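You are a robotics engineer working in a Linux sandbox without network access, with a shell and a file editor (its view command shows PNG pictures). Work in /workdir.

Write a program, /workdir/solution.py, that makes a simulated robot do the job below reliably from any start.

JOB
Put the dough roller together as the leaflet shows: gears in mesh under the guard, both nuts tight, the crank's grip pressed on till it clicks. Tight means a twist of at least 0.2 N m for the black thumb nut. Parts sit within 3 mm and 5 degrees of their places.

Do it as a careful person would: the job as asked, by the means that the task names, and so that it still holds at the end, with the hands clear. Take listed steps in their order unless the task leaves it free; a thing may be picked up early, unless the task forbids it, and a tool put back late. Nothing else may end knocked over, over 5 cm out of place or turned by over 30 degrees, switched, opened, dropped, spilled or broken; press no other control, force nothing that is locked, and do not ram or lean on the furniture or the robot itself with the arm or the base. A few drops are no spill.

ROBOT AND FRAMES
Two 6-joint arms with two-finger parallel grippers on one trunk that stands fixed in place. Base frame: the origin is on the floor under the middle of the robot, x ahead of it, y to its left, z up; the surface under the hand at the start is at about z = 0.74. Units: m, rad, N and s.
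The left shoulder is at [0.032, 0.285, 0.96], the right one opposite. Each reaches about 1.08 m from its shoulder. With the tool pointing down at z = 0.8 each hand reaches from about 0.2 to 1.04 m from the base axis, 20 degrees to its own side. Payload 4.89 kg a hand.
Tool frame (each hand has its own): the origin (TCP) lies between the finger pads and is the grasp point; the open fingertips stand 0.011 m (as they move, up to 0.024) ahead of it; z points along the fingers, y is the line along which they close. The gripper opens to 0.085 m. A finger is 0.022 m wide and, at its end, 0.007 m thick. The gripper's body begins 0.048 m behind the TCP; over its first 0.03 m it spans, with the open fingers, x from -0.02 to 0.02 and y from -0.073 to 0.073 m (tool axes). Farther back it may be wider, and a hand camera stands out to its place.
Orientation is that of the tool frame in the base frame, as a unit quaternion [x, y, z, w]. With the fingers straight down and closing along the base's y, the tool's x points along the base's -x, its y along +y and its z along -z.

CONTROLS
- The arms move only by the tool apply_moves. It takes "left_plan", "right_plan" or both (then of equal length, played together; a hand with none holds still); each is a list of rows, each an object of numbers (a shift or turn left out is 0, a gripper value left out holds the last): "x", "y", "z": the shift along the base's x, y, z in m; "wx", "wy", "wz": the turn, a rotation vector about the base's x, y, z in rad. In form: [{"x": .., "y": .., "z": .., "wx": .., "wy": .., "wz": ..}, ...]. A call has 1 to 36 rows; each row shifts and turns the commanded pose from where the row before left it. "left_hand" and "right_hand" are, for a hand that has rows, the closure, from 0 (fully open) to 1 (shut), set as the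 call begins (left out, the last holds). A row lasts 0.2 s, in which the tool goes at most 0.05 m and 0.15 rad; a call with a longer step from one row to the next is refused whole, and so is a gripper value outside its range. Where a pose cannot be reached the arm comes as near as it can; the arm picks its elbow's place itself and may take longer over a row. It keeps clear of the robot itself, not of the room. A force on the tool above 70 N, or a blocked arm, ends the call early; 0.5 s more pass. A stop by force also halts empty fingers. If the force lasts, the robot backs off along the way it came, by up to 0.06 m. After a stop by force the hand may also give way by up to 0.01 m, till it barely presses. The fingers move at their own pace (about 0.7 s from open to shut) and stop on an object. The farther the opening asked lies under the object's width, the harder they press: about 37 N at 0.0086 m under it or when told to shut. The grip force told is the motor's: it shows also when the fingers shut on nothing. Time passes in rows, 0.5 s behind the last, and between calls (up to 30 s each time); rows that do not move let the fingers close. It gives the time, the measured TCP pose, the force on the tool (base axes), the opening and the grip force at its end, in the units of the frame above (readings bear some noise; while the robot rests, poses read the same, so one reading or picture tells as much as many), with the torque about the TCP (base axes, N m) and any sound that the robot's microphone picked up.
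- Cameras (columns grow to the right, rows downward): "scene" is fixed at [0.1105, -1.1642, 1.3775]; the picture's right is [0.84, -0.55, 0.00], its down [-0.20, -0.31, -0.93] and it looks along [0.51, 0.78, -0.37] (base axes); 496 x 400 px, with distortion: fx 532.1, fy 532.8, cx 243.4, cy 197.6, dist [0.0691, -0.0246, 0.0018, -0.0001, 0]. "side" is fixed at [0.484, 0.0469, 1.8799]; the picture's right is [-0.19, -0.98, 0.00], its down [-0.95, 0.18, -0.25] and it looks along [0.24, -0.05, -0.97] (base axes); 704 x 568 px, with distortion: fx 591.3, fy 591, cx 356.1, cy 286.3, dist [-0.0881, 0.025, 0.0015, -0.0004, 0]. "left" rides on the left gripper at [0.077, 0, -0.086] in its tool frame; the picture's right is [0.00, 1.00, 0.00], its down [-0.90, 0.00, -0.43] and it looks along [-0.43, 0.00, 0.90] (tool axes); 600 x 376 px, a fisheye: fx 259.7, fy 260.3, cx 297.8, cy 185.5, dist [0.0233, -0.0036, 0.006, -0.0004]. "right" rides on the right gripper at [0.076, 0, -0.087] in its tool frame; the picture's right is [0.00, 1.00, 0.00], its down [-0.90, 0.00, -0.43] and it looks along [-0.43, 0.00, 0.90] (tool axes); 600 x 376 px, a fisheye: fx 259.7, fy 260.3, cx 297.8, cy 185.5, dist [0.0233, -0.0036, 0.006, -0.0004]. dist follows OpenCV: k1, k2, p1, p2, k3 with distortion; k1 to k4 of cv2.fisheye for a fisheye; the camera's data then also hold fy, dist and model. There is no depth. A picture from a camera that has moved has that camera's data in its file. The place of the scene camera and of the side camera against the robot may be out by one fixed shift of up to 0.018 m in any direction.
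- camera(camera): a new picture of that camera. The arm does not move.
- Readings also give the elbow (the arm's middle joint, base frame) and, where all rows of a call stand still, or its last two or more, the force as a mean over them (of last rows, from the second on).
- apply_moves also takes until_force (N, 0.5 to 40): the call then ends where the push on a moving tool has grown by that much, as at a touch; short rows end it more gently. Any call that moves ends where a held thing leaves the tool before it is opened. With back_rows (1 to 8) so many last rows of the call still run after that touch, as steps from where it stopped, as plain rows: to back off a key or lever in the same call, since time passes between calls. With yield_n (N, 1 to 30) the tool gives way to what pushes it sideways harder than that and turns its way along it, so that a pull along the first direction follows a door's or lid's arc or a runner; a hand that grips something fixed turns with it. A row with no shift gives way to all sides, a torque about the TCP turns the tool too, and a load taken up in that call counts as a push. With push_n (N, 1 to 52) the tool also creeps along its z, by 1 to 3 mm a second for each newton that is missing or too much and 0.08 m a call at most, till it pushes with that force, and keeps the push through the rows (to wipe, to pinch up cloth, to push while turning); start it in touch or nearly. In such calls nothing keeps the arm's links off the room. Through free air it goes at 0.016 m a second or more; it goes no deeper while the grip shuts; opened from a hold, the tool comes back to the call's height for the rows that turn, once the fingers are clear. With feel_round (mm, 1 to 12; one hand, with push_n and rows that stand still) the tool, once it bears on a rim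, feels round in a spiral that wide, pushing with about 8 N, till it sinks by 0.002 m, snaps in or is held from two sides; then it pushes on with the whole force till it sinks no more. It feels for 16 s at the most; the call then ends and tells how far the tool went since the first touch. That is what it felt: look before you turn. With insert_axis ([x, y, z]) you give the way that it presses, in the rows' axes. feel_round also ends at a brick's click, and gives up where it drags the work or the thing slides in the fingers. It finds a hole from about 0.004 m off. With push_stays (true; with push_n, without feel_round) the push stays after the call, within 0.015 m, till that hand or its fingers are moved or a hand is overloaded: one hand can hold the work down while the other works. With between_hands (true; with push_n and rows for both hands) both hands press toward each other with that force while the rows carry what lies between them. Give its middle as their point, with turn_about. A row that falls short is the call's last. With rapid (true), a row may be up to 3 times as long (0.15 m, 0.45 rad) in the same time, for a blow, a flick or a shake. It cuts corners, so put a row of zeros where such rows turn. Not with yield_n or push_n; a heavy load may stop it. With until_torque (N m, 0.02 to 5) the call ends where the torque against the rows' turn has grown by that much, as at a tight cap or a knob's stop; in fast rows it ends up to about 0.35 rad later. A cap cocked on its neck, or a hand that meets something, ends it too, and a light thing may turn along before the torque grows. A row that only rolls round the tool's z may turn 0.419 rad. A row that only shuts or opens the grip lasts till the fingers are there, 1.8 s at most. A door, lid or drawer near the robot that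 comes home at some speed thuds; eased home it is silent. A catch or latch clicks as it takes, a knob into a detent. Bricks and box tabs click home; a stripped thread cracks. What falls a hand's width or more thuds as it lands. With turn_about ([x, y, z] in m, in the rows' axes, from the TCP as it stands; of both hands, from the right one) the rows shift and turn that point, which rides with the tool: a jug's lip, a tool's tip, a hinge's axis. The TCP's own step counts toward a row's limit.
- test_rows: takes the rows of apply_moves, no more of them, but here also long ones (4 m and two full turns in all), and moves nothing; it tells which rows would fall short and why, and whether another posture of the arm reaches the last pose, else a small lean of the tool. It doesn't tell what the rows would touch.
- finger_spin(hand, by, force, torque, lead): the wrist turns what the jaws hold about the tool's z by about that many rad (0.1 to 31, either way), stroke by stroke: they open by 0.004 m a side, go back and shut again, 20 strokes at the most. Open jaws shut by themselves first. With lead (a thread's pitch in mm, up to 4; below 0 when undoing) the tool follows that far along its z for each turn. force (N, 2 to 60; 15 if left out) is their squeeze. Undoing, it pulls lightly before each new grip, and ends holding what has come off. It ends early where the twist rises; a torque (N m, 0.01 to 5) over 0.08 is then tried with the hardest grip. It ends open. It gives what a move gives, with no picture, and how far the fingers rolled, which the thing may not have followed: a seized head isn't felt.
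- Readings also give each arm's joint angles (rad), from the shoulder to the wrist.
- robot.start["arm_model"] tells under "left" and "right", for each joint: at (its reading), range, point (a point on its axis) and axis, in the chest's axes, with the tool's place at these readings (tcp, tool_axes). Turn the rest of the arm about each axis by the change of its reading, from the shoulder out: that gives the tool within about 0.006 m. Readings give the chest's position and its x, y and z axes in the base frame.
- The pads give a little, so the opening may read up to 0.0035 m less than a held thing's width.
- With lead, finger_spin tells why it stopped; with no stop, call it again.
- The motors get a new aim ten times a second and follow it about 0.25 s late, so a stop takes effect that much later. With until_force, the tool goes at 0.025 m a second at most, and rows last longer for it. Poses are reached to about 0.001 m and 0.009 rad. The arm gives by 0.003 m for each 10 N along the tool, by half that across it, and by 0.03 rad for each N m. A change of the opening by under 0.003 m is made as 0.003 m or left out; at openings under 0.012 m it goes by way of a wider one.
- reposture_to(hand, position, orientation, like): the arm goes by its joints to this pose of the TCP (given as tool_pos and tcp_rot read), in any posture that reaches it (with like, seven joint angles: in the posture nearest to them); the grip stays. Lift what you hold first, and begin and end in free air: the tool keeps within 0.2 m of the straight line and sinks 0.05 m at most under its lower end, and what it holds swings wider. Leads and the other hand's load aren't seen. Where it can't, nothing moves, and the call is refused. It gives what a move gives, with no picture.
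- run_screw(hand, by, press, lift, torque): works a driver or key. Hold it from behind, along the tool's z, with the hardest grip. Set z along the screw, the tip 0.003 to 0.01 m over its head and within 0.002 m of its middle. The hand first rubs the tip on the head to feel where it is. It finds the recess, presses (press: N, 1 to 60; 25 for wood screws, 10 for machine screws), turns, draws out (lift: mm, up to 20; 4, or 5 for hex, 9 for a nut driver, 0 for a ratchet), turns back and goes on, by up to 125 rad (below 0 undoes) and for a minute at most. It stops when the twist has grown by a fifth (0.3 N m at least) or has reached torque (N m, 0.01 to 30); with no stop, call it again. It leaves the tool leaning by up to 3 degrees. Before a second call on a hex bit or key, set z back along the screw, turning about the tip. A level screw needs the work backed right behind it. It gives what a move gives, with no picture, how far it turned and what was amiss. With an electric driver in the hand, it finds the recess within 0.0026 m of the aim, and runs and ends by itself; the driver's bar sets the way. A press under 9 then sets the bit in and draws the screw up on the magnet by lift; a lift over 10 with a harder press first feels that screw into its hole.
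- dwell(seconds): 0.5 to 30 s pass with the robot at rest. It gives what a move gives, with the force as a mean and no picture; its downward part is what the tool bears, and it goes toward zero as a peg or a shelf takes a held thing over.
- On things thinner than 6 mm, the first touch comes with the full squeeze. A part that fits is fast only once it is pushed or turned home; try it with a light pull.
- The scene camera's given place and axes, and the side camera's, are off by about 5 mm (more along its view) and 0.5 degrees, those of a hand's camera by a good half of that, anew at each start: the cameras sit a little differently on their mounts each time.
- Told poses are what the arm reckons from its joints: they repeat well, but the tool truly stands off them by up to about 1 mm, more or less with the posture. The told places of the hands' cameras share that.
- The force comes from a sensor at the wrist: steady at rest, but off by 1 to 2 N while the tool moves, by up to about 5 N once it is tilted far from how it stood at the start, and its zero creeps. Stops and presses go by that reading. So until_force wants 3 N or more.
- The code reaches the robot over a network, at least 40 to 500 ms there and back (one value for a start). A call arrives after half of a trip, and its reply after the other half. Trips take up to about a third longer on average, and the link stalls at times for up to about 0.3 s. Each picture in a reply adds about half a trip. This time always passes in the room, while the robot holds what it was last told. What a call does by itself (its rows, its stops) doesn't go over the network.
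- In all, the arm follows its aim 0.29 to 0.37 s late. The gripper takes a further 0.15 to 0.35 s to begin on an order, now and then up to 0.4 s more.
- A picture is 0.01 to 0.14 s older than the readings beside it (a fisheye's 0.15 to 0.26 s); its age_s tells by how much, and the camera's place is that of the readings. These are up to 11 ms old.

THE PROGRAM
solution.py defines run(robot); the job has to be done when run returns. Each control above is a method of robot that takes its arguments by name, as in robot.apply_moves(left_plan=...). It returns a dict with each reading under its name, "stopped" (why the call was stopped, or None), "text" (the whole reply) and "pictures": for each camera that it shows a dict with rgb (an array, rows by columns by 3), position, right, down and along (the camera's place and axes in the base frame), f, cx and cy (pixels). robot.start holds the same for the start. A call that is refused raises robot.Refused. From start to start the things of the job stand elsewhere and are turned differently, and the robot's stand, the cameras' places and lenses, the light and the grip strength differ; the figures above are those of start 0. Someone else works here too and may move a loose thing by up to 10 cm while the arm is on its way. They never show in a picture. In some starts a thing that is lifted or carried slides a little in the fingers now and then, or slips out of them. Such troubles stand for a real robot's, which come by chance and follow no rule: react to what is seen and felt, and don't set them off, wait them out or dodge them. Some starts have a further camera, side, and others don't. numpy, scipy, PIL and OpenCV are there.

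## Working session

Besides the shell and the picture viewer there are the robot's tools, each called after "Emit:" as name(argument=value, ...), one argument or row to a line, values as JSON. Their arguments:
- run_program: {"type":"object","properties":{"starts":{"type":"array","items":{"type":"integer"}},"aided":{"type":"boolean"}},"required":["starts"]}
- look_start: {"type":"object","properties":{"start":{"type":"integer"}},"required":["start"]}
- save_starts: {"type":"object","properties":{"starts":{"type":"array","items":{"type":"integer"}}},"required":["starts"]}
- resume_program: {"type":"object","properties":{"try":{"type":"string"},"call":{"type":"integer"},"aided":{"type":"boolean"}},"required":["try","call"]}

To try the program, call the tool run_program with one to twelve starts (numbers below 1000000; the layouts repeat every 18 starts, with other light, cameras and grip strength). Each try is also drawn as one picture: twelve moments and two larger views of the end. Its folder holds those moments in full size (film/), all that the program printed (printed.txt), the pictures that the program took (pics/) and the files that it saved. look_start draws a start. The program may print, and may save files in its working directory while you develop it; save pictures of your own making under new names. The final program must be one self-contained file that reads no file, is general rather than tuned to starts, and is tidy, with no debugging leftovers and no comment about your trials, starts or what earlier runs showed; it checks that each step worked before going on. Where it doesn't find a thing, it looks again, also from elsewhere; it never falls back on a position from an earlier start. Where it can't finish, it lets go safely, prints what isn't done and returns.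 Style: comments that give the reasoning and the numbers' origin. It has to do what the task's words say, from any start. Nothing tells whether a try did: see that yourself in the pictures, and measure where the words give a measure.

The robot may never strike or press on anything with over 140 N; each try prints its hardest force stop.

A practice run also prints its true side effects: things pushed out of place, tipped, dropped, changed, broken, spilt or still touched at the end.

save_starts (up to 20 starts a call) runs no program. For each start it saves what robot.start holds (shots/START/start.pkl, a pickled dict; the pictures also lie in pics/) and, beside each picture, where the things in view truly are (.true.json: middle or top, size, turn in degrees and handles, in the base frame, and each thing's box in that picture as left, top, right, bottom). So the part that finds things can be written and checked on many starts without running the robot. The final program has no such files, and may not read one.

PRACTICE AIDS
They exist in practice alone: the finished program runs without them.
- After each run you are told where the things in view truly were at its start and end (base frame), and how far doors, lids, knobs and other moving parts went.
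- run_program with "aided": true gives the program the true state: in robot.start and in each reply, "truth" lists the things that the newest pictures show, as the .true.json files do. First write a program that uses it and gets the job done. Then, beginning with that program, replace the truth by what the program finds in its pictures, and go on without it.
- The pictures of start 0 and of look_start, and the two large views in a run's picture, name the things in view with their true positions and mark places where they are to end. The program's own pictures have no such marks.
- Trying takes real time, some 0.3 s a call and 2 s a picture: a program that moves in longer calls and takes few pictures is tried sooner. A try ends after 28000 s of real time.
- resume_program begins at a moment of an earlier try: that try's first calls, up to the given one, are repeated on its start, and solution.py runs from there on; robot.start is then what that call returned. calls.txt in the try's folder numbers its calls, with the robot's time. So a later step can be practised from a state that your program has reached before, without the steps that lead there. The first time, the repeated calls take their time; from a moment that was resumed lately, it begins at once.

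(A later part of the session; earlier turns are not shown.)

```bash
cd /workdir; cat src/j_world.py src/k_mover.py src/l_plan.py
```

```text
# ---------------------------------------------------------------------------------------------
# What is where
# ---------------------------------------------------------------------------------------------

class Thing:
    def __init__(self, kind, T, quality=1.0, lead=0.0):
        """quality and lead are what refine() made of the views that showed it."""
        self.kind, self.pose, self.quality, self.lead = kind, T, quality, lead
        # Its pose in the frame's axes, once it has been fitted.
        self.seat = None
        # Whether it has fallen, and so may lie askew.
        self.fallen = False

    @property
    def middle(self):
        return apply(self.pose, self.kind.shape.middle)


class World:
    """The things on the table, as last seen."""

    # Where things are looked for, from (x, y) to (x, y): a little more than the arms can reach.
    AREA = (0.15, -0.8), (1.25, 0.85)

    def __init__(self):
        self.kinds, self.things = Kinds(), []
        # Until the leaflet, the tallest thing, is found, it may be anywhere beyond the shoulders.
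        self.unseen = [(Shape([box(290, 1300, -1000, 1000, 0, 275)], step=500), shift(z=FLOOR))]
        # The lines (normal and offset) round that part of the table on which things were seen to stand.
        self.bounds = None

    def all(self, kind):
        return [thing for thing in self.things if thing.kind is kind]

    @property
    def frame(self):
        return self.all(self.kinds.frame)[0]

    @property
    def fitted(self):
        return [thing for thing in self.things if thing.seat is not None]

    @property
    def loose(self):
        return [thing for thing in self.things if thing.seat is None and thing.kind not in self.kinds.fixtures]

    def items(self, *without):
        return [(thing.kind.shape, thing.pose) for thing in self.things if thing not in without]

    def move(self, thing, T):
        """Notes a new pose; the frame takes along what is fitted to it."""
        thing.pose = T
        if thing.kind is self.kinds.frame:
            for part in self.fitted:
                part.pose = T @ part.seat
        elif thing.seat is not None:
            thing.seat = inverse(self.frame.pose) @ T

    def mark_bounds(self):
        corners = np.concatenate([apply(T, shape.corners) for shape, T in self.items()])
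        self.bounds = ConvexHull(corners[:, :2]).equations

    def inland(self, points):
        """How far points lie within the bounds."""
        return -(points[..., :2] @ self.bounds[:, :2].T + self.bounds[:, 2]).max(-1)

    def ground(self, points, without):
        """The height over the table of the frame's base or the board that lies at each point, else 0."""
        heights = np.zeros(len(points))
        for thing in self.things:
            if thing.kind in (self.kinds.frame, self.kinds.rack, self.kinds.board) and thing not in without:
                middle, half = thing.kind.shape.boxes[0]
                heights[(np.abs(apply(inverse(thing.pose), points) - middle) < half)[:, :2].all(1)] = 2 * half[2]
        return heights

    def dropped(self, thing):
        """The pose at which a thing would first meet something if it sank straight down."""
        points, others = apply(thing.pose, thing.kind.spheres[:, :3]), self.items(thing)
        for down in np.arange(2 * MM, 1, 2 * MM):
            sunk = points - down * EZ
            # Fits are tight, so a graze does not count.
            if min([sunk[:, 2].min() - FLOOR] + [shape.distance(apply(inverse(T), sunk)).min()
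                                                 for shape, T in others]) < -1.5 * MM:
                break
        return moved(thing.pose, (2 * MM - down) * EZ)

    def search(self, kind, overhead, rests, count, without=(), hints=(), fallen=False):
        """Things of this kind that are not yet known, as the views show them, the best first."""
        others, off, tilts = self.items(*without), 12 if kind.shape.radius > 0.2 else 8, [np.zeros(3)]
        if fallen:
            # What has fallen may lie on other things, up to the top plate's height, or lean on them.
            rests = [shift(z=lift) @ rest for lift in (0, 0.012, 0.024) for rest in rests]
            tilts += [min(0.45, 0.014 / kind.shape.radius) * axis for axis in (EX, -EX, EY, -EY)]

        def supported(points, rest):
            return points + EZ * self.ground(points, without)[:, None] * (kind.footing(rest) < MM)

        def free(points):
            gaps = [shape.distance(apply(inverse(T), points)) for shape, T in others]
            return np.min(gaps + [np.ones(len(points))], 0) > 0.3 * np.ptp(kind.shape.corners, axis=0).min()

        proposals = [(score, pose(T[:3, :3], supported(T[None, :3, 3], rest)[0])) for rest in rests
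                     for score, T in overhead.proposals(kind, rest, count, lambda at: free(supported(at, rest)))]
        proposals = sorted(proposals, key=lambda found: -found[0])[:count]
        proposals += [(proposals[0][0] if proposals else 1.0, T) for T in hints]
        ranked, middle = [], shift(*kind.shape.middle)
        for score, T in proposals:
            views = best_views(kind, T, overhead.views, others, 5)
            for tilt in tilts:
                start = twisted(T @ middle, np.r_[0, 0, 0, tilt]) @ inverse(middle)
                thing = Thing(kind, *refine(kind, start, views, others, off, rests, 6 if fallen else 0.15))
                ranked.append((thing.quality * np.sqrt(score), thing))
        things = []
        for _, thing in sorted(ranked, key=lambda pair: -pair[0]):
            if all(np.linalg.norm(thing.middle - better.middle) > 0.02 for better in things):
                things.append(thing)
        return things


# ---------------------------------------------------------------------------------------------
# Getting about
# ---------------------------------------------------------------------------------------------

# An idle arm waits folded at its own side, out of the other one's way.
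PARKED = joints_for("right", shift(0.3, -0.62, 1.2) @ DOWN)


def raised(q, angle):
    """The posture with the shoulder drawn back and the tool's direction kept."""
    return q - angle * np.array([0, 1, 0, 1, 0, 0])


def joint_line(hand, a, b, step, swing):
    """Postures after a up to b, so close that the tool goes at most step (m) and swing (rad)."""
    count = 4
    while True:
        postures = np.linspace(a, b, count + 1)
        tools = tool_at(hand, postures)
        steps = np.linalg.norm(np.diff(tools[:, :3, 3], axis=0), axis=1)
        cosines = (np.einsum("nij,nij->n", tools[1:, :3, :3], tools[:-1, :3, :3]) - 1) / 2
        excess = max(steps.max() / step, np.arccos(min(1, cosines.min())) / swing)
        if excess <= 1:
            return postures[1:]
        count = int(count * excess) + 1


@functools.lru_cache
def viewpoints(distance, elevations):
    """Tool poses whose camera sees the origin 12 degrees above the picture's middle, past the fingers."""
    return np.array([turn(EZ, azimuth) @ turn(EY, 90 + elevation) @ shift(z=-distance) @ turn(EZ, roll)
                     @ turn(EX, -12) @ inverse(CAMERA_ON_TOOL) for elevation in elevations
                     for azimuth in range(0, 360, 30) for roll in range(0, 360, 30)])


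class Mover:
    """Takes the arms from pose to pose without touching anything."""

    # Long ways are gone this high over the table: above the guard, the tallest loose part,
    # in case somebody has put it elsewhere.
    TRAVEL_HEIGHT = 0.16
    MARGIN = 0.012

    def __init__(self, arms, world):
        self.arms, self.world = arms, world
        # For each hand, None or the thing that it holds and that thing's pose in the tool frame.
        self.loads = {hand: None for hand in HANDS}
        # The tool poses at which something went wrong: the next attempt had better be different.
        self.troubles = []

    def wariness(self, tools):
        """A cost for each of the tool poses: 2 for every trouble within some 3 cm and 15 degrees of it."""
        costs = np.zeros(tools.shape[:-2])
        for T in self.troubles:
            cosines = ((tools[..., :3, :3] * T[:3, :3]).sum((-1, -2)) - 1) / 2
            costs += 2 * np.exp(20 * (cosines - 1) - ((tools[..., :3, 3] - T[:3, 3]) ** 2).sum(-1) / 0.04 ** 2)
        return costs

    def obstacles(self, hand, *without, other_at=None):
        """What this hand has to spare; the other arm counts where it is, or in the postures given."""
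        held = [load[0] for load in self.loads.values() if load]
        other = OTHER[hand]
        other_arm = stout_spheres(other, self.arms.joints(other) if other_at is None else other_at).reshape(-1, 4)
        return Obstacles(self.world.items(*held, *without) + self.world.unseen, other_arm)

    def _spheres(self, hand):
        spheres = hand_spheres(self.arms.opening(hand))
        if self.loads[hand]:
            thing, in_hand = self.loads[hand]
            spheres = np.r_[spheres, placed(in_hand, thing.kind.spheres)]
        return spheres

    def route(self, hand, goal):
        """Postures to pass through on the way to the joints goal, with the goal as the last."""
        start, spheres, obstacles = self.arms.joints(hand), self._spheres(hand), self.obstacles(hand)
        ceiling = FLOOR + self.TRAVEL_HEIGHT

        def room(postures):
            return min(obstacles.clearance(placed(tool_at(hand, postures), spheres)),
                       obstacles.arm_clearance(hand, postures))

        def lowest(postures):
            return placed(tool_at(hand, postures), spheres)[..., 2].min() - 0.004

        def clear(a, b):
            # Near an end that is itself close to something, it is enough not to come closer.
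            margin = min([self.MARGIN] + [0.8 * room(end) for end in (a, b) if end is start or end is goal])
            postures = joint_line(hand, a, b, 0.015, 0.1)
            return all(room(part) > margin for part in np.array_split(postures, len(postures) // 8 + 1))

        def aloft(q, extra, straight):
            """A posture above the ceiling: straight up if that is asked and in reach, else swung up."""
            above = joints_for(hand, moved(tool_at(hand, q), EZ * (max(0, ceiling - lowest(q)) + 0.4 * extra)))
            if straight and np.isfinite(strain(above)):
                return above
            angle = next((angle for angle in np.arange(0, 0.9, 0.03) if lowest(raised(q, angle)) > ceiling), 0.9)
            return raised(q, angle + extra)

        distance, angle = gap_between(tool_at(hand, start), tool_at(hand, goal))
        if (distance < 0.06 and angle < 30 or lowest(np.linspace(start, goal, 12)) > ceiling) and clear(start, goal):
            return [goal]
        # Ways grow from both ends until two of them can be joined: first simply higher and higher,
        # then with ever wider detours.
        random, trees = np.random.default_rng(0), ([[start]], [[goal]])
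        for attempt, (own, other) in itertools.product(range(250), (trees, trees[::-1])):
            spread = max(0, attempt - 11) / 250 * np.array([0.6, 0.6, 0.9, 0.9, 0.9, 1.5])
            way = own[random.integers(len(own)) if attempt > 40 and attempt % 2 else 0]
            via = aloft(way[-1], 0.08 * (attempt % 6), attempt % 12 < 6) + spread * random.normal(size=6)
            if np.isfinite(strain(via)) and lowest(via) > ceiling - 0.01 and clear(way[-1], via):
                own.append(way + [via])
                for back in other[1:][-2:]:
                    if lowest(np.linspace(via, back[-1], 12)) > ceiling - 0.01 and clear(via, back[-1]):
                        whole = own[-1] + back[::-1]
                        return whole[1:] if own is trees[0] else whole[-2::-1]
        self.troubles.append(tool_at(hand, goal))
        raise Setback("there is no free way for the arm")

    def go(self, hand, goal, alone=True):
        """Brings the tool to goal; the other arm makes room first, unless it is wanted where it is."""
        if alone:
            self.park(OTHER[hand])
        joints = joints_for(hand, goal)
        if not np.isfinite(strain(joints)):
            raise Setback("a pose is out of reach")
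        # Rows stay under the robot's limits of 0.05 m and 0.15 rad; loads are carried more slowly.
        step = 0.035 if self.loads[hand] else 0.047
        path, last = line_between(self.arms.aim[hand], self.arms.tool(hand), step), self.arms.joints(hand)
        for posture in self.route(hand, joints):
            if np.abs(posture - last).max() > 1e-3:
                path += list(tool_at(hand, joint_line(hand, last, posture, step, 0.135)))
                path.append(path[-1])
            last = posture
        stopped = self.arms.follow({hand: path + [goal]}, rest=1)
        distance, angle = gap_between(self.arms.tool(hand), goal)
        if stopped or distance > 0.008 or angle > 3:
            self.troubles.append(goal)
            raise Setback(stopped or "the arm fell short of a pose")

    def park(self, hand):
        if np.abs(self.arms.joints(hand) - PARKED).max() > 0.05:
            self.go(hand, tool_at(hand, PARKED), alone=False)

    def gripper(self, hand):
        return gripper_shape(self.arms.opening(hand)), self.arms.tool(hand)

    def look(self, hand):
        if self.loads[hand]:
            thing, in_hand = self.loads[hand]
            thing.pose = self.arms.tool(hand) @ in_hand
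        return self.arms.look(hand, self.world.items())

    def look_at(self, points, distance, elevations, hands=HANDS, unlike=(), through=(), beside=None):
        """An empty hand's picture of one or more points from that far, if possible from other sides than the
        views in unlike. The things in through may stand in the line of sight. The other arm is parked
        first, unless beside holds the postures that it is at work in."""
        points = np.reshape(points, (-1, 3))
        target, lowest = points.mean(0), FLOOR + self.TRAVEL_HEIGHT * (1 if beside is None else 0.5)
        tools = moved(viewpoints(distance, elevations), target)
        cameras = tools @ CAMERA_ON_TOOL
        costs, postures = [], []
        for hand in hands:
            postures.append(joints_for(hand, tools))
            cost = strain(postures[-1]) + 0.15 * np.nan_to_num(np.abs(postures[-1] - self.arms.joints(hand))).sum(1)
            cost += 5 * np.linalg.norm(apply(MIRROR[hand], ARM_BASE) - target)
            for view in unlike:
                same_side = unit(cameras[:, :3, 3] - target) @ unit(view.camera[:3, 3] - target)
                same_roll = cameras[:, :3, 0] @ view.camera[:3, 0]
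                cost += 3 * np.exp(4 * (same_side - 1)) + 1.5 * np.exp(1.5 * (same_roll - 1))
            costs.append(cost + 1.5 * (1 + tools[:, 2, 2]) + self.wariness(tools))
        blockers = self.world.items(*through) + ([] if beside is None else [self.gripper(OTHER[hands[0]])])
        obstacles = [self.obstacles(hand, other_at=PARKED if beside is None else beside) for hand in hands]

        def shown(eye):
            """The share of the points that show from there. A single point has to do so by a margin."""
            return 1 - np.mean(np.any([np.zeros(len(points))] + [
                shape.hides(apply(inverse(T), eye), apply(inverse(T), points), 0.005 if len(points) == 1 else 0.001)
                for shape, T in blockers], 0))

        for k, n in zip(*np.unravel_index(np.argsort(costs, axis=None), np.shape(costs))):
            if not np.isfinite(costs[k][n]):
                break
            hand, spheres = hands[k], placed(tools[n], hand_spheres(FULL_OPENING))
            if (spheres[:, 2].min() > lowest
                    and min(obstacles[k].clearance(spheres), obstacles[k].arm_clearance(hand, postures[k][n])) > 0.03
                    and shown(cameras[n, :3, 3]) > 0.4):
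                self.go(hand, tools[n], alone=beside is None)
                self.arms.open_to(hand, FULL_OPENING)
                return self.look(hand)
        if distance < 0.5:
            return self.look_at(points, distance + 0.06, elevations, hands, unlike, through, beside)
        if beside is None and through is not self.world.things:
            # Something that lies deep between others shows at least in part from right above.
            return self.look_at(points, 0.26, (70, 85), HANDS, unlike, self.world.things)
        raise Setback("no camera can be brought to look there")


# ---------------------------------------------------------------------------------------------
# Choosing hands and grasps
# ---------------------------------------------------------------------------------------------

class Stop:
    """A pose at which a part is taken or let go, and what each grasp of each hand costs there.

    Costs start as lower bounds from reach and lean. The slow test for room is made on demand."""

    # The open hand comes and goes along its fingers, over this length.
    RUN_IN = 0.045
    # The gap on either side between the open fingers and the part: the widest that fits is used.
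    PLAYS = 0.009, 0.004

    def __init__(self, kind, T, items, way=(0.045 * EZ,), liking=None):
        """way holds the shifts from T that the part comes through, the farthest first. liking gives
        further costs of tool poses. The other arm is parked meanwhile."""
        self.kind, self.pose, self.items, self.way = kind, T, items, np.reshape(way, (-1, 3))
        tools = (T @ kind.turns)[:, None] @ kind.grasps
        # The wrist would meet the table at more than 65 degrees from the vertical.
        upright = -tools[..., 2, 2]
        costs = np.where(upright > 0.42, kind.grasp_costs + 3 * (1 - upright), np.inf)
        for width in np.unique(kind.widths):
            spheres = hand_spheres(width)
            lowest = (tools[..., 2, :3] @ spheres[:, :3].T - spheres[:, 3]).min(-1) + tools[..., 2, 3]
            costs[(kind.widths == width) & (lowest < FLOOR + MM)] = np.inf
        costs = costs + (liking(tools) if liking else 0)
        self.costs = np.array([costs + strain(joints_for(hand, tools)) for hand in HANDS], np.float32)
        self.best, self.plays = self.costs.min(1), {}

    def shun(self, wariness):
        """Adds the costs that wariness gives for the tool poses; returns the stop."""
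        self.costs += wariness((self.pose @ self.kind.turns)[:, None] @ self.kind.grasps)
        self.best = self.costs.min(1)
        return self

    def obstacles(self):
        return {hand: Obstacles(self.items, stout_spheres(OTHER[hand], PARKED)) for hand in HANDS}

    def only(self, hand, other_at=PARKED):
        """Leaves the stop to one hand, while the other arm is in that posture; returns the stop."""
        self.obstacles[hand] = Obstacles(self.items, stout_spheres(OTHER[hand], other_at))
        self.costs[HANDS.index(OTHER[hand])] = np.inf
        self.best = self.costs.min(1)
        return self

    def choice(self, h, j):
        """The cheapest variant of grasp j for hand h: the part's pose under its symmetry, and the play."""
        m = self.costs[h, :, j].argmin()
        return self.pose @ self.kind.turns[m], self.plays[h, m, j]

    def settled(self, h, j):
        """Whether the cost of this grasp is exact; if it is not, one more variant is tested."""
        m = self.costs[h, :, j].argmin()
        if (h, m, j) in self.plays:
            return True
        tool = self.pose @ self.kind.turns[m] @ self.kind.grasps[j]
        cost, self.plays[h, m, j] = self._crowding(HANDS[h], tool, self.kind.widths[j])
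        self.costs[h, m, j] += cost
        self.best[h, j] = self.costs[h, :, j].min()
        return False

    def _crowding(self, hand, tool, width):
        obstacles = self.obstacles[hand]
        corners = np.r_[self.way, np.zeros((1, 3))]
        shifts = np.concatenate([np.linspace(a, b, 3, endpoint=False) for a, b in zip(corners, corners[1:])]
                                + [corners[-1:]])
        carried = np.array([moved(tool, by) for by in shifts])
        backed = np.array([tool @ shift(z=-back) for back in np.linspace(0, self.RUN_IN, 4)])
        gap = obstacles.clearance(placed(carried, hand_spheres(width)))
        if gap > MM and obstacles.arm_clearance(hand, joints_for(hand, np.r_[carried[::3], backed[-1:]])) > 0.012:
            for play in self.PLAYS:
                open_gap = obstacles.clearance(placed(backed, hand_spheres(width + 2 * play)))
                if open_gap > (3 * MM if play > self.PLAYS[-1] else MM):
                    return 2 * (1 - ramp(min(gap, open_gap), 0, 7 * MM)) ** 2 + 0.3 * (play < self.PLAYS[0]), play
        return np.inf, 0.0

    def cheapest(self):
        """The cost, hand and grasp of the best way to hold the part here."""
        while True:
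            h, j = np.unravel_index(self.best.argmin(), self.best.shape)
            if not np.isfinite(self.best[h, j]) or self.settled(h, j):
                return self.best[h, j], h, j


# Setting a part down and taking it anew is worth this much awkwardness.
REGRASP_COST = 6.0


def plan_carries(start, goals, waysides=(), most=3):
    """The cheapest chain of carries from start to one of the goals, by way of the wayside stops.
    Returns its cost and a list of (from, to, hand, grasp), which is empty if there is no chain."""
    stops = [*goals, *waysides]
    table = np.array([stop.best for stop in stops]).reshape(len(stops), -1)
    while True:
        # rests[k] holds, for each stop, the cost from there on with at most k more carries.
        rests = [np.where(np.arange(len(stops)) < len(goals), 0, np.inf)]
        for _ in range(most - 1 if waysides else 0):
            onward = (table + (table + rests[-1][:, None]).min(0)).min(1) + REGRASP_COST
            rests.append(np.minimum(rests[0], onward))
        chain, here, total = [], start, None
        for rest in rests[::-1]:
            costs = here.best.ravel() + table + rest[:, None]
            k, grasp = np.unravel_index(costs.argmin(), costs.shape)
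            total = costs[k, grasp] if total is None else total
            if not np.isfinite(total):
                return total, []
            chain.append((here, stops[k], *np.unravel_index(grasp, here.best.shape)))
            here = stops[k]
            if k < len(goals):
                break
        if all(stop.settled(h, j) for *ends, h, j in chain for stop in ends):
            return total, chain
        for _, stop, _, _ in chain:
            table[stops.index(stop)] = stop.best.ravel()


def best_chain(start, goal, waysides):
    """The same for one goal. waysides(kind) gives the wayside stops; it is only asked if they might help."""
    cost, chain = plan_carries(start, [goal])
    return (cost, chain) if cost < 1.5 * REGRASP_COST else plan_carries(start, [goal], waysides(start.kind))
```

```bash
cd /workdir; cat src/m_eyes.py src/n_hands.py
```

```text
# ---------------------------------------------------------------------------------------------
# Looking
# ---------------------------------------------------------------------------------------------

class Eyes:
    """Finds the things, and measures them from close by."""

    # Each hand's looks over its own half of the table: x, |y|, and the tool's lean and roll.
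    SURVEY = ((0.42, 0.42, 0, 0), (0.62, 0.46, 0, -70), (0.78, 0.38, 15, -130),
              (0.78, 0.1, 15, 140), (0.62, 0.12, 0, 60), (0.42, 0.1, 0, 0))
    # At this height the fingers pass well over the leaflet.
    SURVEY_HEIGHT = 1.12
    # Shares of a kind's clarity: above SURE it is the real thing, below DOUBTFUL it is not,
    # and from close by LIKELY is enough.
    SURE, LIKELY, DOUBTFUL = 0.75, 0.6, 0.4

    def __init__(self, arms, world, mover):
        self.arms, self.world, self.mover, self.kinds = arms, world, mover, world.kinds

    def _survey(self, attempt):
        views = []
        for hand, (x, y, lean, roll) in itertools.product(HANDS, self.SURVEY):
            tool = shift(x, -y, self.SURVEY_HEIGHT) @ turn(EY, -lean) @ turn(EZ, -roll - 70 * attempt) @ DOWN
            with contextlib.suppress(Setback):
                self.mover.go(hand, MIRROR[hand] @ tool @ MIRROR[hand])
                views.append(self.mover.look(hand))
        return views

    def _beside_frame(self, attempt):
        """Steep views of the table on both sides of the frame, each time from somewhat elsewhere."""
        views = []
        for side, (x, y) in itertools.product((1, -1), ((-0.12, 0.18), (-0.1, 0.42), (0.14, 0.42), (0.14, 0.18))):
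            target = self.world.frame.pose[:3, 3] + (x, side * (y + 0.08 * (attempt % 2)), 0)
            with contextlib.suppress(Setback):
                views.append(self.mover.look_at(target, 0.38, (70 - 10 * attempt, 85), unlike=views[-1:],
                                                through=self.world.things))
        return views

    def views_of(self, thing, count, distance, elevations, hands=HANDS, unlike=()):
        """Views of a thing by one hand, each from another side."""
        views = []
        through = [thing] + self.world.fitted * (thing is self.world.frame)
        for _ in range(count):
            views.append(self.mover.look_at(thing.middle, distance, elevations, hands, [*unlike, *views], through))
            hands = (views[0].name,)
        return views

    def get_bearings(self):
        """Finds frame and leaflet, and calibrates the cameras on the frame. Returns the views."""
        world, unseen = self.world, self.world.unseen
        for attempt in range(3):
            world.things, world.unseen = [], unseen
            self.arms.mounts.update({hand: np.eye(4) for hand in HANDS})
            views = self._survey(attempt)
            for kind in (self.kinds.frame, self.kinds.leaflet):
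                found = world.search(kind, Overhead(views, FLOOR, *world.AREA), [kind.first_rest], 4)
                world.things += [thing for thing in found[:1] if thing.quality > self.DOUBTFUL * kind.clarity]
            # A leaflet that three surveys do not show is not in the arms' way.
            if world.all(self.kinds.frame) and (world.all(self.kinds.leaflet) or attempt == 2):
                frame, world.unseen = world.frame, []
                close = [view for hand in HANDS[::-1] for view in self.views_of(frame, 6, 0.33, (40, 60, 80), (hand,))]
                frame.pose = calibrate(frame.kind.shape, frame.pose, close, world.items(frame), self.arms.mounts)
                qualities = [judge(frame.kind, frame.pose, [view], world.items(frame))[0] for view in close]
                if np.percentile(qualities, 20) > self.LIKELY * frame.kind.clarity:
                    return views + close
        raise Setback("the frame is nowhere to be seen")

    def take_stock(self, views):
        """Finds all loose parts, and the boards that some of them lie on."""
        world, kinds = self.world, self.kinds
        for attempt in range(4):
            views = views[-24:] + (self._survey(attempt) if attempt == 2 else []) + self._beside_frame(attempt)
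            overhead = Overhead(views, FLOOR, *world.AREA)
            for kind, count in kinds.stock:
                # Only the tall guard topples by itself; for the others that is a late resort.
                rests = [kind.first_rest] + (kind.rests if kind is kinds.guard or attempt > 1 else [])
                for thing in world.search(kind, overhead, rests, count + 3) if len(world.all(kind)) < count else ():
                    if len(world.all(kind)) < count and thing.quality > self.DOUBTFUL * kind.clarity:
                        world.things.append(thing)
                        if thing.quality < self.SURE * kind.clarity and not self._confirm(thing, rests):
                            world.things.remove(thing)
            missing = [kind.name for kind, count in kinds.stock if len(world.all(kind)) < count]
            if not missing:
                self._tell_rollers(views)
                self._find_boards(overhead)
                world.mark_bounds()
                return
        raise Setback("not found: " + ", ".join(missing))

    def _tell_rollers(self, views):
        """The drive roller is the one that shows more of a hexagon beyond its shaft."""
        def lead(thing):
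            others = self.world.items(thing)
            best = best_views(thing.kind, thing.pose, views, others, 8)
            return np.subtract(*(judge(kind, thing.pose, best, others)[1] for kind in (self.kinds.drive, self.kinds.top)))
        max(self.world.all(self.kinds.top), key=lead).kind = self.kinds.drive

    def _find_boards(self, overhead):
        """The boards are mostly hidden, so the parts on them hint at where they are."""
        world, kinds = self.world, self.kinds
        drive, top, plate = (grounded(world.all(kind)[0].pose) for kind in (kinds.drive, kinds.top, kinds.plate))
        hints = {kinds.rack: [T @ shift(y=y) for T in (drive, top) for y in (-0.036, 0.036)],
                 kinds.board: [plate @ S @ shift(0.045) for S in kinds.plate.turns]}
        for kind, poses in hints.items():
            world.things += world.search(kind, overhead, [kind.first_rest], 2, hints=map(grounded, poses))[:1]

    def _close_views(self, thing):
        return self.views_of(thing, 2, 0.25 + 0.6 * thing.kind.shape.radius, (50, 70))

    def _confirm(self, thing, rests):
        try:
            return self.measure(thing, self._close_views(thing), 8, rests)
        except Setback:
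            return False

    def measure(self, thing, views, off, rests=None):
        """Fits a thing that lies on the table, within off (mm); tells whether the views bear it out."""
        kind, T, rests = thing.kind, thing.pose, rests or [thing.kind.first_rest, *thing.kind.rests]
        if thing is self.world.frame:
            T, rests = grounded(T), ()
        # Earlier views count for no more than one good new one, in case they were misread.
        T, quality, lead = refine(kind, T, views, self.world.items(thing), off, rests,
                                  4 if thing.fallen else 0.15, min(thing.lead, 30))
        if quality > self.LIKELY * kind.clarity:
            self.world.move(thing, T)
            thing.lead = lead
        return quality > self.LIKELY * kind.clarity

    def _gone(self, thing, views):
        """Whether a thing is missing from its place, as far as the views show that place well."""
        kind, others = thing.kind, self.world.items(thing)
        points = apply(thing.pose, some(kind.patches[0][1], 20))
        views = [view for view in views if view.worth > 0.7 and view.pixels_per_metre(thing.middle) > 600
                 and view.free(points, others).mean() > 0.7]
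        return bool(views) and refine(kind, thing.pose, views, others, 3)[1] < self.DOUBTFUL * kind.clarity

    def inspect(self, thing):
        """Measures a thing from close by, and finds whatever has been moved in its neighbourhood."""
        views = [] if thing.fallen else self._close_views(thing)
        if thing.fallen or not self.measure(thing, views, 8):
            views = self.find_again(thing)
        if thing.kind in (self.kinds.drive, self.kinds.top):
            rolls = np.arange(0, 360 / len(thing.kind.turns), 7.5)
            thing.pose = fit_roll(thing.kind, thing.pose, views, self.world.items(thing), rolls)
        for other in [self.world.frame, *self.world.loose]:
            if other is not thing and self._gone(other, views):
                with contextlib.suppress(Setback):
                    self.find_again(other)

    def find_again(self, thing):
        """Looks for a thing round its last place, then everywhere. Returns close views of it."""
        world, kind, last = self.world, thing.kind, thing.pose
        without, views, thing.lead = [thing] + world.fitted * (thing is world.frame), [], 0

        def search(views, reach):
            area = (thing.middle[:2] - reach, thing.middle[:2] + reach) if reach else world.AREA
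            found = world.search(kind, Overhead(views, FLOOR, *area), [kind.first_rest, *kind.rests], 8, without,
                                 [thing.pose], thing.fallen)
            return [other.pose for other in found if other.quality > self.DOUBTFUL * kind.clarity]

        for attempt in range(4):
            if attempt < 2:
                with contextlib.suppress(Setback):
                    views += self.views_of(thing, 3, 0.36, (60, 75, 88), unlike=views)
            else:
                views = self._survey(attempt) + self._beside_frame(attempt - 2)
            # If the first search was in vain, the part may have been knocked askew.
            thing.fallen |= attempt > 0 and thing is not world.frame
            for T in search(views, 0.3 * (attempt < 2))[:3]:
                world.move(thing, T)
                with contextlib.suppress(Setback):
                    close = self._close_views(thing)
                    if thing.fallen:
                        # Only from close by does it show which of its sides a small part has come to lie on.
                        thing.pose = (search(close + views, kind.shape.radius + 0.05) + [T])[0]
                    if self.measure(thing, close, 8):
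                        return close
                world.move(thing, last)
        raise Setback(f"the {kind.name} is nowhere to be seen")

    def hexagon_roll(self):
        """How far (degrees) the drive roller is turned from having a flat of its hexagon on top."""
        world, shape, views = self.world, Shape(hexagon(), step=1), []
        drive, rolls, supports = world.all(self.kinds.drive)[0], np.arange(-30, 30, 1.5), 0
        for distance in (0.19, 0.21, 0.23):
            target = apply(world.frame.pose @ DRIVE_SEAT, shape.middle + (-0.008, 0, 0))
            views.append(self.mover.look_at(target, distance, (30, 45, 60), unlike=views, through=[drive]))
            # Each view has its own small error of place, so only the turns are pooled.
            self.locate_frame(views[-1])
            others, seat = world.items(drive), world.frame.pose @ DRIVE_SEAT
            poses = [fit(shape, seat @ turn(EX, roll), views[-1:], others, (1.5, 1, 1, 0.01, 0.3, 0.3),
                         (2, 1.5, 1, 0.7), seat[:3, :3]) for roll in rolls]
            supports += np.array([edge_support(shape, T, views[-1], others)[0].sum() for T in poses])
        return rolls[ndimage.gaussian_filter1d(supports, 2, mode="wrap").argmax()]

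    def locate_frame(self, view):
        """Corrects the frame's pose to what this camera sees from this posture."""
        frame = self.world.frame
        others = self.world.items(frame)
        if len(view.visible_edges(frame.kind.shape, frame.pose, others)[0]) < 60:
            return
        # Its height and level give by as much as the arm's told pose may be off.
        T = fit(frame.kind.shape, grounded(frame.pose), [view], others, (1.5, 1.5, 0.7, 0.07, 0.07, 0.3), (3, 2, 1, 0.7))
        if judge(frame.kind, T, [view], others)[0] < self.DOUBTFUL * frame.kind.clarity:
            raise Setback("the frame is not where it was")
        self.world.move(frame, T)

    def _fit_held(self, hand, views):
        """The held part's quality and pose in the views, and whether it has plainly slid in the fingers."""
        (thing, in_hand), tool = self.mover.loads[hand], views[0].tool
        kind, others = thing.kind, self.world.items(thing) + [self.mover.gripper(hand)]
        pads = shift(z=finger_lead(views[0].opening) - 0.01)

        def fitted(start, give, reaches):
            T = fit(kind.shape, tool @ start, views, others, give, reaches, tool[:3, :3], (inverse(in_hand) @ pads)[:3, 3])
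            return sum(credit(kind, T, view, others) for view in views), T

        # Between the pads it can shift and swing, but hardly go across them. Only two views fix all of that.
        give = (2, 0.5, 0.7, 1, 2, 1) if len(views) == 1 else (3, 1, 3, 1.5, 5, 1.5)
        score, T = fitted(in_hand, give, (3, 2, 1, 0.7))
        rivals = [fitted(pads @ at(x, 0, z) @ turn(EY, swing) @ inverse(pads) @ in_hand, (3, 0.5, 3, 1, 6, 1), (4, 3, 2, 1, 0.7))
                  for x, z, swing in itertools.product((-6, 0, 6), (0, 5, 10), (-10, 0, 10))]
        best, slid = max(rivals, key=lambda rival: rival[0])
        # With more freedom a fit is always a little better; that alone does not show a slide.
        plain = best > score + 10 + 0.3 * abs(score)
        L('  HELD', len(views), round(score), round(best), 'SLID' * int(plain), np.r_[1e3, 1e3, 1e3, 57.3, 57.3, 57.3] * (twist_between(T @ shift(*kind.shape.middle), slid @ shift(*kind.shape.middle)) @ np.kron(np.eye(2), tool[:3, :3])))  #DBG
        T = slid if plain else T
        return judge(kind, T, views, others)[0] / kind.clarity, T, plain

    def _side_view(self, hand, view, bound_for):
        """The other hand's picture of what this one holds. Its camera is aligned on the frame as the
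        first view shows that, so that the errors of both arms drop out."""
        frame, thing = self.world.frame, self.mover.loads[hand][0]
        points, postures = apply(thing.pose, thing.kind.spheres[:, :3]), joints_for(hand, np.array([view.tool, bound_for]))
        side = self.mover.look_at(points, 0.2, (20, 35, 50), (OTHER[hand],), [view] * 3, [thing], postures)
        if unit(side.camera[:3, 3] - thing.middle) @ unit(view.camera[:3, 3] - thing.middle) > 0.85:
            raise Setback("the side view is too like the first")
        others = self.world.items(frame) + [self.mover.gripper(hand)]
        T = fit(frame.kind.shape, frame.pose, [side], others, (2, 2, 2, 0.15, 0.15, 0.3), (4, 3, 2, 1, 0.7))
        if judge(frame.kind, T, [side], others)[0] < self.DOUBTFUL * frame.kind.clarity:
            raise Setback("the side view does not show the frame")
        L('  side', side.n, (side.camera[:3, 3] - thing.middle) @ frame.pose[:3, :3] * 1e3, np.r_[1e3, 1e3, 1e3, 57.3, 57.3, 57.3] * twist_between(frame.pose, T))  #DBG
        side.slack = inverse(side.camera) @ frame.pose @ inverse(T) @ side.camera
        return side

    def locate_held(self, hand, view, bound_for=None, twice=False):
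        """Corrects the pose of the held part in the hand: it may have slid or swung between the pads.

        The hand's own camera cannot tell much about shifts along its line of sight. So if asked, or in
        doubt, the other hand looks too, clear of the tool's way to the pose that it is bound_for."""
        thing, _ = self.mover.loads[hand]
        quality, T, slid = self._fit_held(hand, [view])
        if bound_for is not None and (twice or slid or quality < self.LIKELY):
            with contextlib.suppress(Setback):
                quality, T, _ = self._fit_held(hand, [view, self._side_view(hand, view, bound_for)])
        if quality < self.DOUBTFUL:
            raise Setback(f"the {thing.kind.name} does not sit in the hand as it should")
        thing.pose = T
        self.mover.loads[hand] = thing, inverse(view.tool) @ T

    def crank_roll(self, crank, view):
        """How far (degrees) the crank, which sits on its hexagon, is turned from hanging straight down."""
        frame, others = self.world.frame.pose, self.world.items(crank)

        def roll_at(T):
            return np.degrees(twist_between(crank_seat(0), inverse(frame) @ T)[3])

        known = roll_at(crank.pose)
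        rivals = [fit(crank.kind.shape, frame @ crank_seat(known + by), [view], others,
                      (0.5, 0.3, 0.3, 4, 0.2, 0.2), (3, 2, 1, 0.7), frame[:3, :3], (0, 0, 0)) for by in range(-9, 10, 3)]
        rolls = np.array([roll_at(T) for T in rivals])
        qualities, weights = np.array([judge(crank.kind, T, [view], others) for T in rivals]).T
        L('  crank', round(known, 1), rolls, weights, qualities.max() / crank.kind.clarity)  #DBG
        # A view that hardly shows the crank's arm changes nothing.
        best = (weights - 0.5 * np.abs(rolls - known)).argmax()
        return rolls[best] if qualities[best] > self.LIKELY * crank.kind.clarity and weights[best] > 10 else known

    def view_of_fitted(self, thing, unlike):
        """A close view of the uppermost piece of a fitted part, from another side than the views in unlike."""
        corners = apply(thing.pose, thing.kind.shape.corners)
        target = np.r_[thing.middle[:2], corners[:, 2].max()]
        return self.mover.look_at(target, 0.24, (35, 55, 75), unlike=unlike, through=[thing])

    def locate_fitted(self, thing, view, seats):
        """Fits a part on the frame, starting from each of the seats; notes the best pose and returns its quality."""
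        frame, others = self.world.frame.pose, self.world.items(thing)
        rivals = [fit(thing.kind.shape, frame @ seat, [view], others, (1, 1, 1, 3, 1, 1), (3, 2, 1, 0.7), frame[:3, :3])
                  for seat in seats]
        qualities, weights = np.array([judge(thing.kind, T, [view], others) for T in rivals]).T
        # The first seat is the expected one: another has to be clearly better.
        best = (weights - 3 * (np.arange(len(seats)) > 0)).argmax()
        self.world.move(thing, rivals[best])
        return qualities[best]


# ---------------------------------------------------------------------------------------------
# Taking parts and setting them down
# ---------------------------------------------------------------------------------------------

class Handler:
    """Takes parts, sets them down on free spots, and turns them over there where that is needed."""

    # The lightest touch that the wrist's sensor tells from its own error in motion.
    TOUCH = 5.0

    def __init__(self, arms, world, mover, eyes):
        self.arms, self.world, self.mover, self.eyes = arms, world, mover, eyes
        # For each hand, the number of the grasp that it last took.
        self.grasps = {}
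        # For each hand, the stop at which it last took something.
        self.origins = {}

    def guarded(self, hand, goal, step=0.005, force=TOUCH + 2):
        """A straight move that expects to meet nothing."""
        stopped = self.arms.slide(hand, goal, step, until_force=force)
        if stopped:
            raise Setback(stopped)

    def free_stops(self, thing, keep_out=()):
        """Stops for a thing on the few best free spots of the table, lying and turned every way."""
        world, kind, rests = self.world, thing.kind, thing.kind.rests
        items = world.items(thing)
        x, y = np.meshgrid(*(np.arange(low, high, 0.02) for low, high in zip(*world.AREA)))
        spots = np.c_[x.ravel(), y.ravel(), np.full(x.size, FLOOR)]
        spots = spots[world.inland(spots) > 0.6 * kind.shape.radius]
        room = np.min([shape.distance(apply(inverse(T), spots + height * EZ))
                       for shape, T in [*items, *keep_out] for height in (0.004, 0.025)], 0)
        room -= np.linalg.norm(np.ptp(apply(rests[0], kind.shape.corners), axis=0)[:2]) / 2
        # Good spots leave room for a leaning hand, and lie where both arms reach with ease.
        tools = moved(np.tile(DOWN, (len(spots), 1, 1)), spots + 0.05 * EZ)
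        reach = sum(np.minimum(strain(joints_for(hand, tools)), 1.5) for hand in HANDS)
        costs = np.where(room > 0.012, reach - 40 * np.minimum(room, 0.09)
                         + 3 * np.linalg.norm(spots[:, :2] - (0.55, 0), axis=1), np.inf)
        stops = []
        for _ in range(4):
            spot = spots[costs.argmin()]
            if np.isfinite(costs.min()):
                for rest in rests:
                    poses = []
                    for T in (shift(*spot) @ S @ rest for S in spun(EZ, 12)):
                        poses += [] if any(kind.alike(T, other) for other in poses) else [T]
                    stops += [Stop(kind, T, items).shun(self.mover.wariness) for T in poses]
            costs[np.linalg.norm(spots - spot, axis=1) < 0.12] = np.inf
        return stops

    def plan(self, thing, start, goal):
        """The first carry of the best chain from start to the goal, or None."""
        _, chain = best_chain(start.shun(self.mover.wariness), goal.shun(self.mover.wariness),
                              lambda _: self.free_stops(thing))
        return chain[0] if chain else None

    def grab(self, hand, thing, grasp, width, play, alone=True):
        """Closes the hand on a thing, after a last look at it from just before."""
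        arms, back = self.arms, shift(z=-Stop.RUN_IN)
        if alone:
            self.mover.park(OTHER[hand])
        arms.open_to(hand, min(width + 2 * play, FULL_OPENING))
        self.mover.go(hand, thing.pose @ grasp @ back, alone)
        view, planned = self.mover.look(hand), thing.pose
        if thing is self.world.frame or thing.seat is not None:
            self.eyes.locate_frame(view)
        elif not self.eyes.measure(thing, [view], 3) or gap_between(thing.pose, planned)[1] > 25:
            self.mover.troubles.append(planned @ grasp)
            raise Setback(f"the {thing.kind.name} is not where it was")
        tool = thing.pose @ grasp
        try:
            self.guarded(hand, tool @ back)
            self.guarded(hand, tool)
            arms.open_to(hand, 0)
            if not self._spans(hand, width) or arms.opening(hand) > width + 2 * MM:
                raise Setback(f"the hand has not got the {thing.kind.name}")
        except Setback:
            self.mover.troubles.append(tool)
            self.withdraw(hand, width + 2 * play)
            raise

    def withdraw(self, hand, opening):
        """Opens the hand and draws it back along its fingers."""
        self.mover.loads[hand] = None
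        self.arms.open_to(hand, min(opening, FULL_OPENING))
        self.arms.slide(hand, self.arms.aim[hand] @ shift(z=-Stop.RUN_IN), 0.012)

    def take(self, thing, start, h, j):
        hand, kind = HANDS[h], thing.kind
        thing.pose, play = start.choice(h, j)
        self.grab(hand, thing, kind.grasps[j], kind.widths[j], play)
        # The fingers centre and square the part; along their pads it stays as far off as the arm was.
        x, _, z = (inverse(thing.pose @ kind.grasps[j]) @ self.arms.tool(hand))[:3, 3]
        self.mover.loads[hand] = thing, shift(-x, 0, -z) @ inverse(kind.grasps[j])
        self.grasps[hand], self.origins[hand] = j, start
        thing.fallen, tool = False, self.arms.aim[hand]
        for by in start.way[::-1]:
            # The heaviest part weighs 5 N, and that counts as a push.
            self.guarded(hand, moved(tool, by), force=20)

    def release(self, hand, play):
        thing, in_hand = self.mover.loads[hand]
        thing.pose = self.arms.tool(hand) @ in_hand
        self.withdraw(hand, thing.kind.widths[self.grasps[hand]] + 2 * play)

    def set_down(self, hand, stop):
        thing, in_hand = self.mover.loads[hand]
        T, play = stop.choice(HANDS.index(hand), self.grasps[hand])
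        self.mover.go(hand, moved(T, stop.way[0]) @ inverse(in_hand))
        with contextlib.suppress(Setback):
            self.eyes.locate_held(hand, self.mover.look(hand))
        tool = T @ inverse(self.mover.loads[hand][1])
        self.guarded(hand, moved(tool, stop.way[0]))
        self.arms.slide(hand, moved(tool, -0.004 * EZ), 0.0025, until_force=self.TOUCH)
        if not self.holds(hand):
            raise Setback(f"the {thing.kind.name} has slipped")
        self.release(hand, play)
        thing.pose = T

    def set_aside(self, thing, keep_out):
        """Puts a part that is in the way on a free spot."""
        self.eyes.inspect(thing)
        start = Stop(thing.kind, thing.pose, self.world.items(thing)).shun(self.mover.wariness)
        _, chain = plan_carries(start, self.free_stops(thing, keep_out) or [start])
        if not chain or chain[0][1] is start:
            raise Setback(f"the {thing.kind.name} cannot be put out of the way")
        _, stop, h, j = chain[0]
        self.take(thing, start, h, j)
        self.set_down(HANDS[h], stop)
        self.eyes.inspect(thing)

    def _spans(self, hand, width):
        """Whether the fingers are on something that wide. The pads give by up to 3.5 mm."""
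        return self.arms.opening(hand) > max(width - 4.5 * MM, width / 2)

    def holds(self, hand):
        load = self.mover.loads[hand]
        slipped = "left the tool" in str(self.arms.reading["stopped"])
        return bool(load) and not slipped and self._spans(hand, load[0].kind.widths[self.grasps[hand]])

    def _resting_stops(self, hand):
        """The stops at which the held part can be let go: where it was taken, then the best free ones."""
        thing, h, j = self.mover.loads[hand][0], HANDS.index(hand), self.grasps[hand]
        for stop in [self.origins[hand], *sorted(self.free_stops(thing), key=lambda s: s.best[h, j])]:
            while np.isfinite(stop.best[h, j]) and not stop.settled(h, j):
                pass
            if np.isfinite(stop.best[h, j]):
                yield stop

    def empty_hands(self):
        """After a setback: sets down what is still held, and notes what has fallen."""
        for hand in HANDS:
            for stop in itertools.islice(self._resting_stops(hand), 4) if self.holds(hand) else ():
                with contextlib.suppress(Setback):
                    self.set_down(hand, stop)
                if not self.holds(hand):
                    break
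            if self.holds(hand):
                raise Setback(f"the {self.mover.loads[hand][0].kind.name} cannot be set down")
            if self.mover.loads[hand]:
                thing, in_hand = self.mover.loads[hand]
                thing.pose, thing.fallen, self.mover.loads[hand] = self.arms.tool(hand) @ in_hand, True, None
                thing.pose = self.world.dropped(thing)

    def let_go(self, hand):
        """The last resort: lowers the held part right where it is until something bears it."""
        height = self.arms.aim[hand][2, 3] - FLOOR
        self.arms.slide(hand, moved(self.arms.aim[hand], -height * EZ), 0.004, until_force=self.TOUCH)
        self.release(hand, Stop.PLAYS[0])
```

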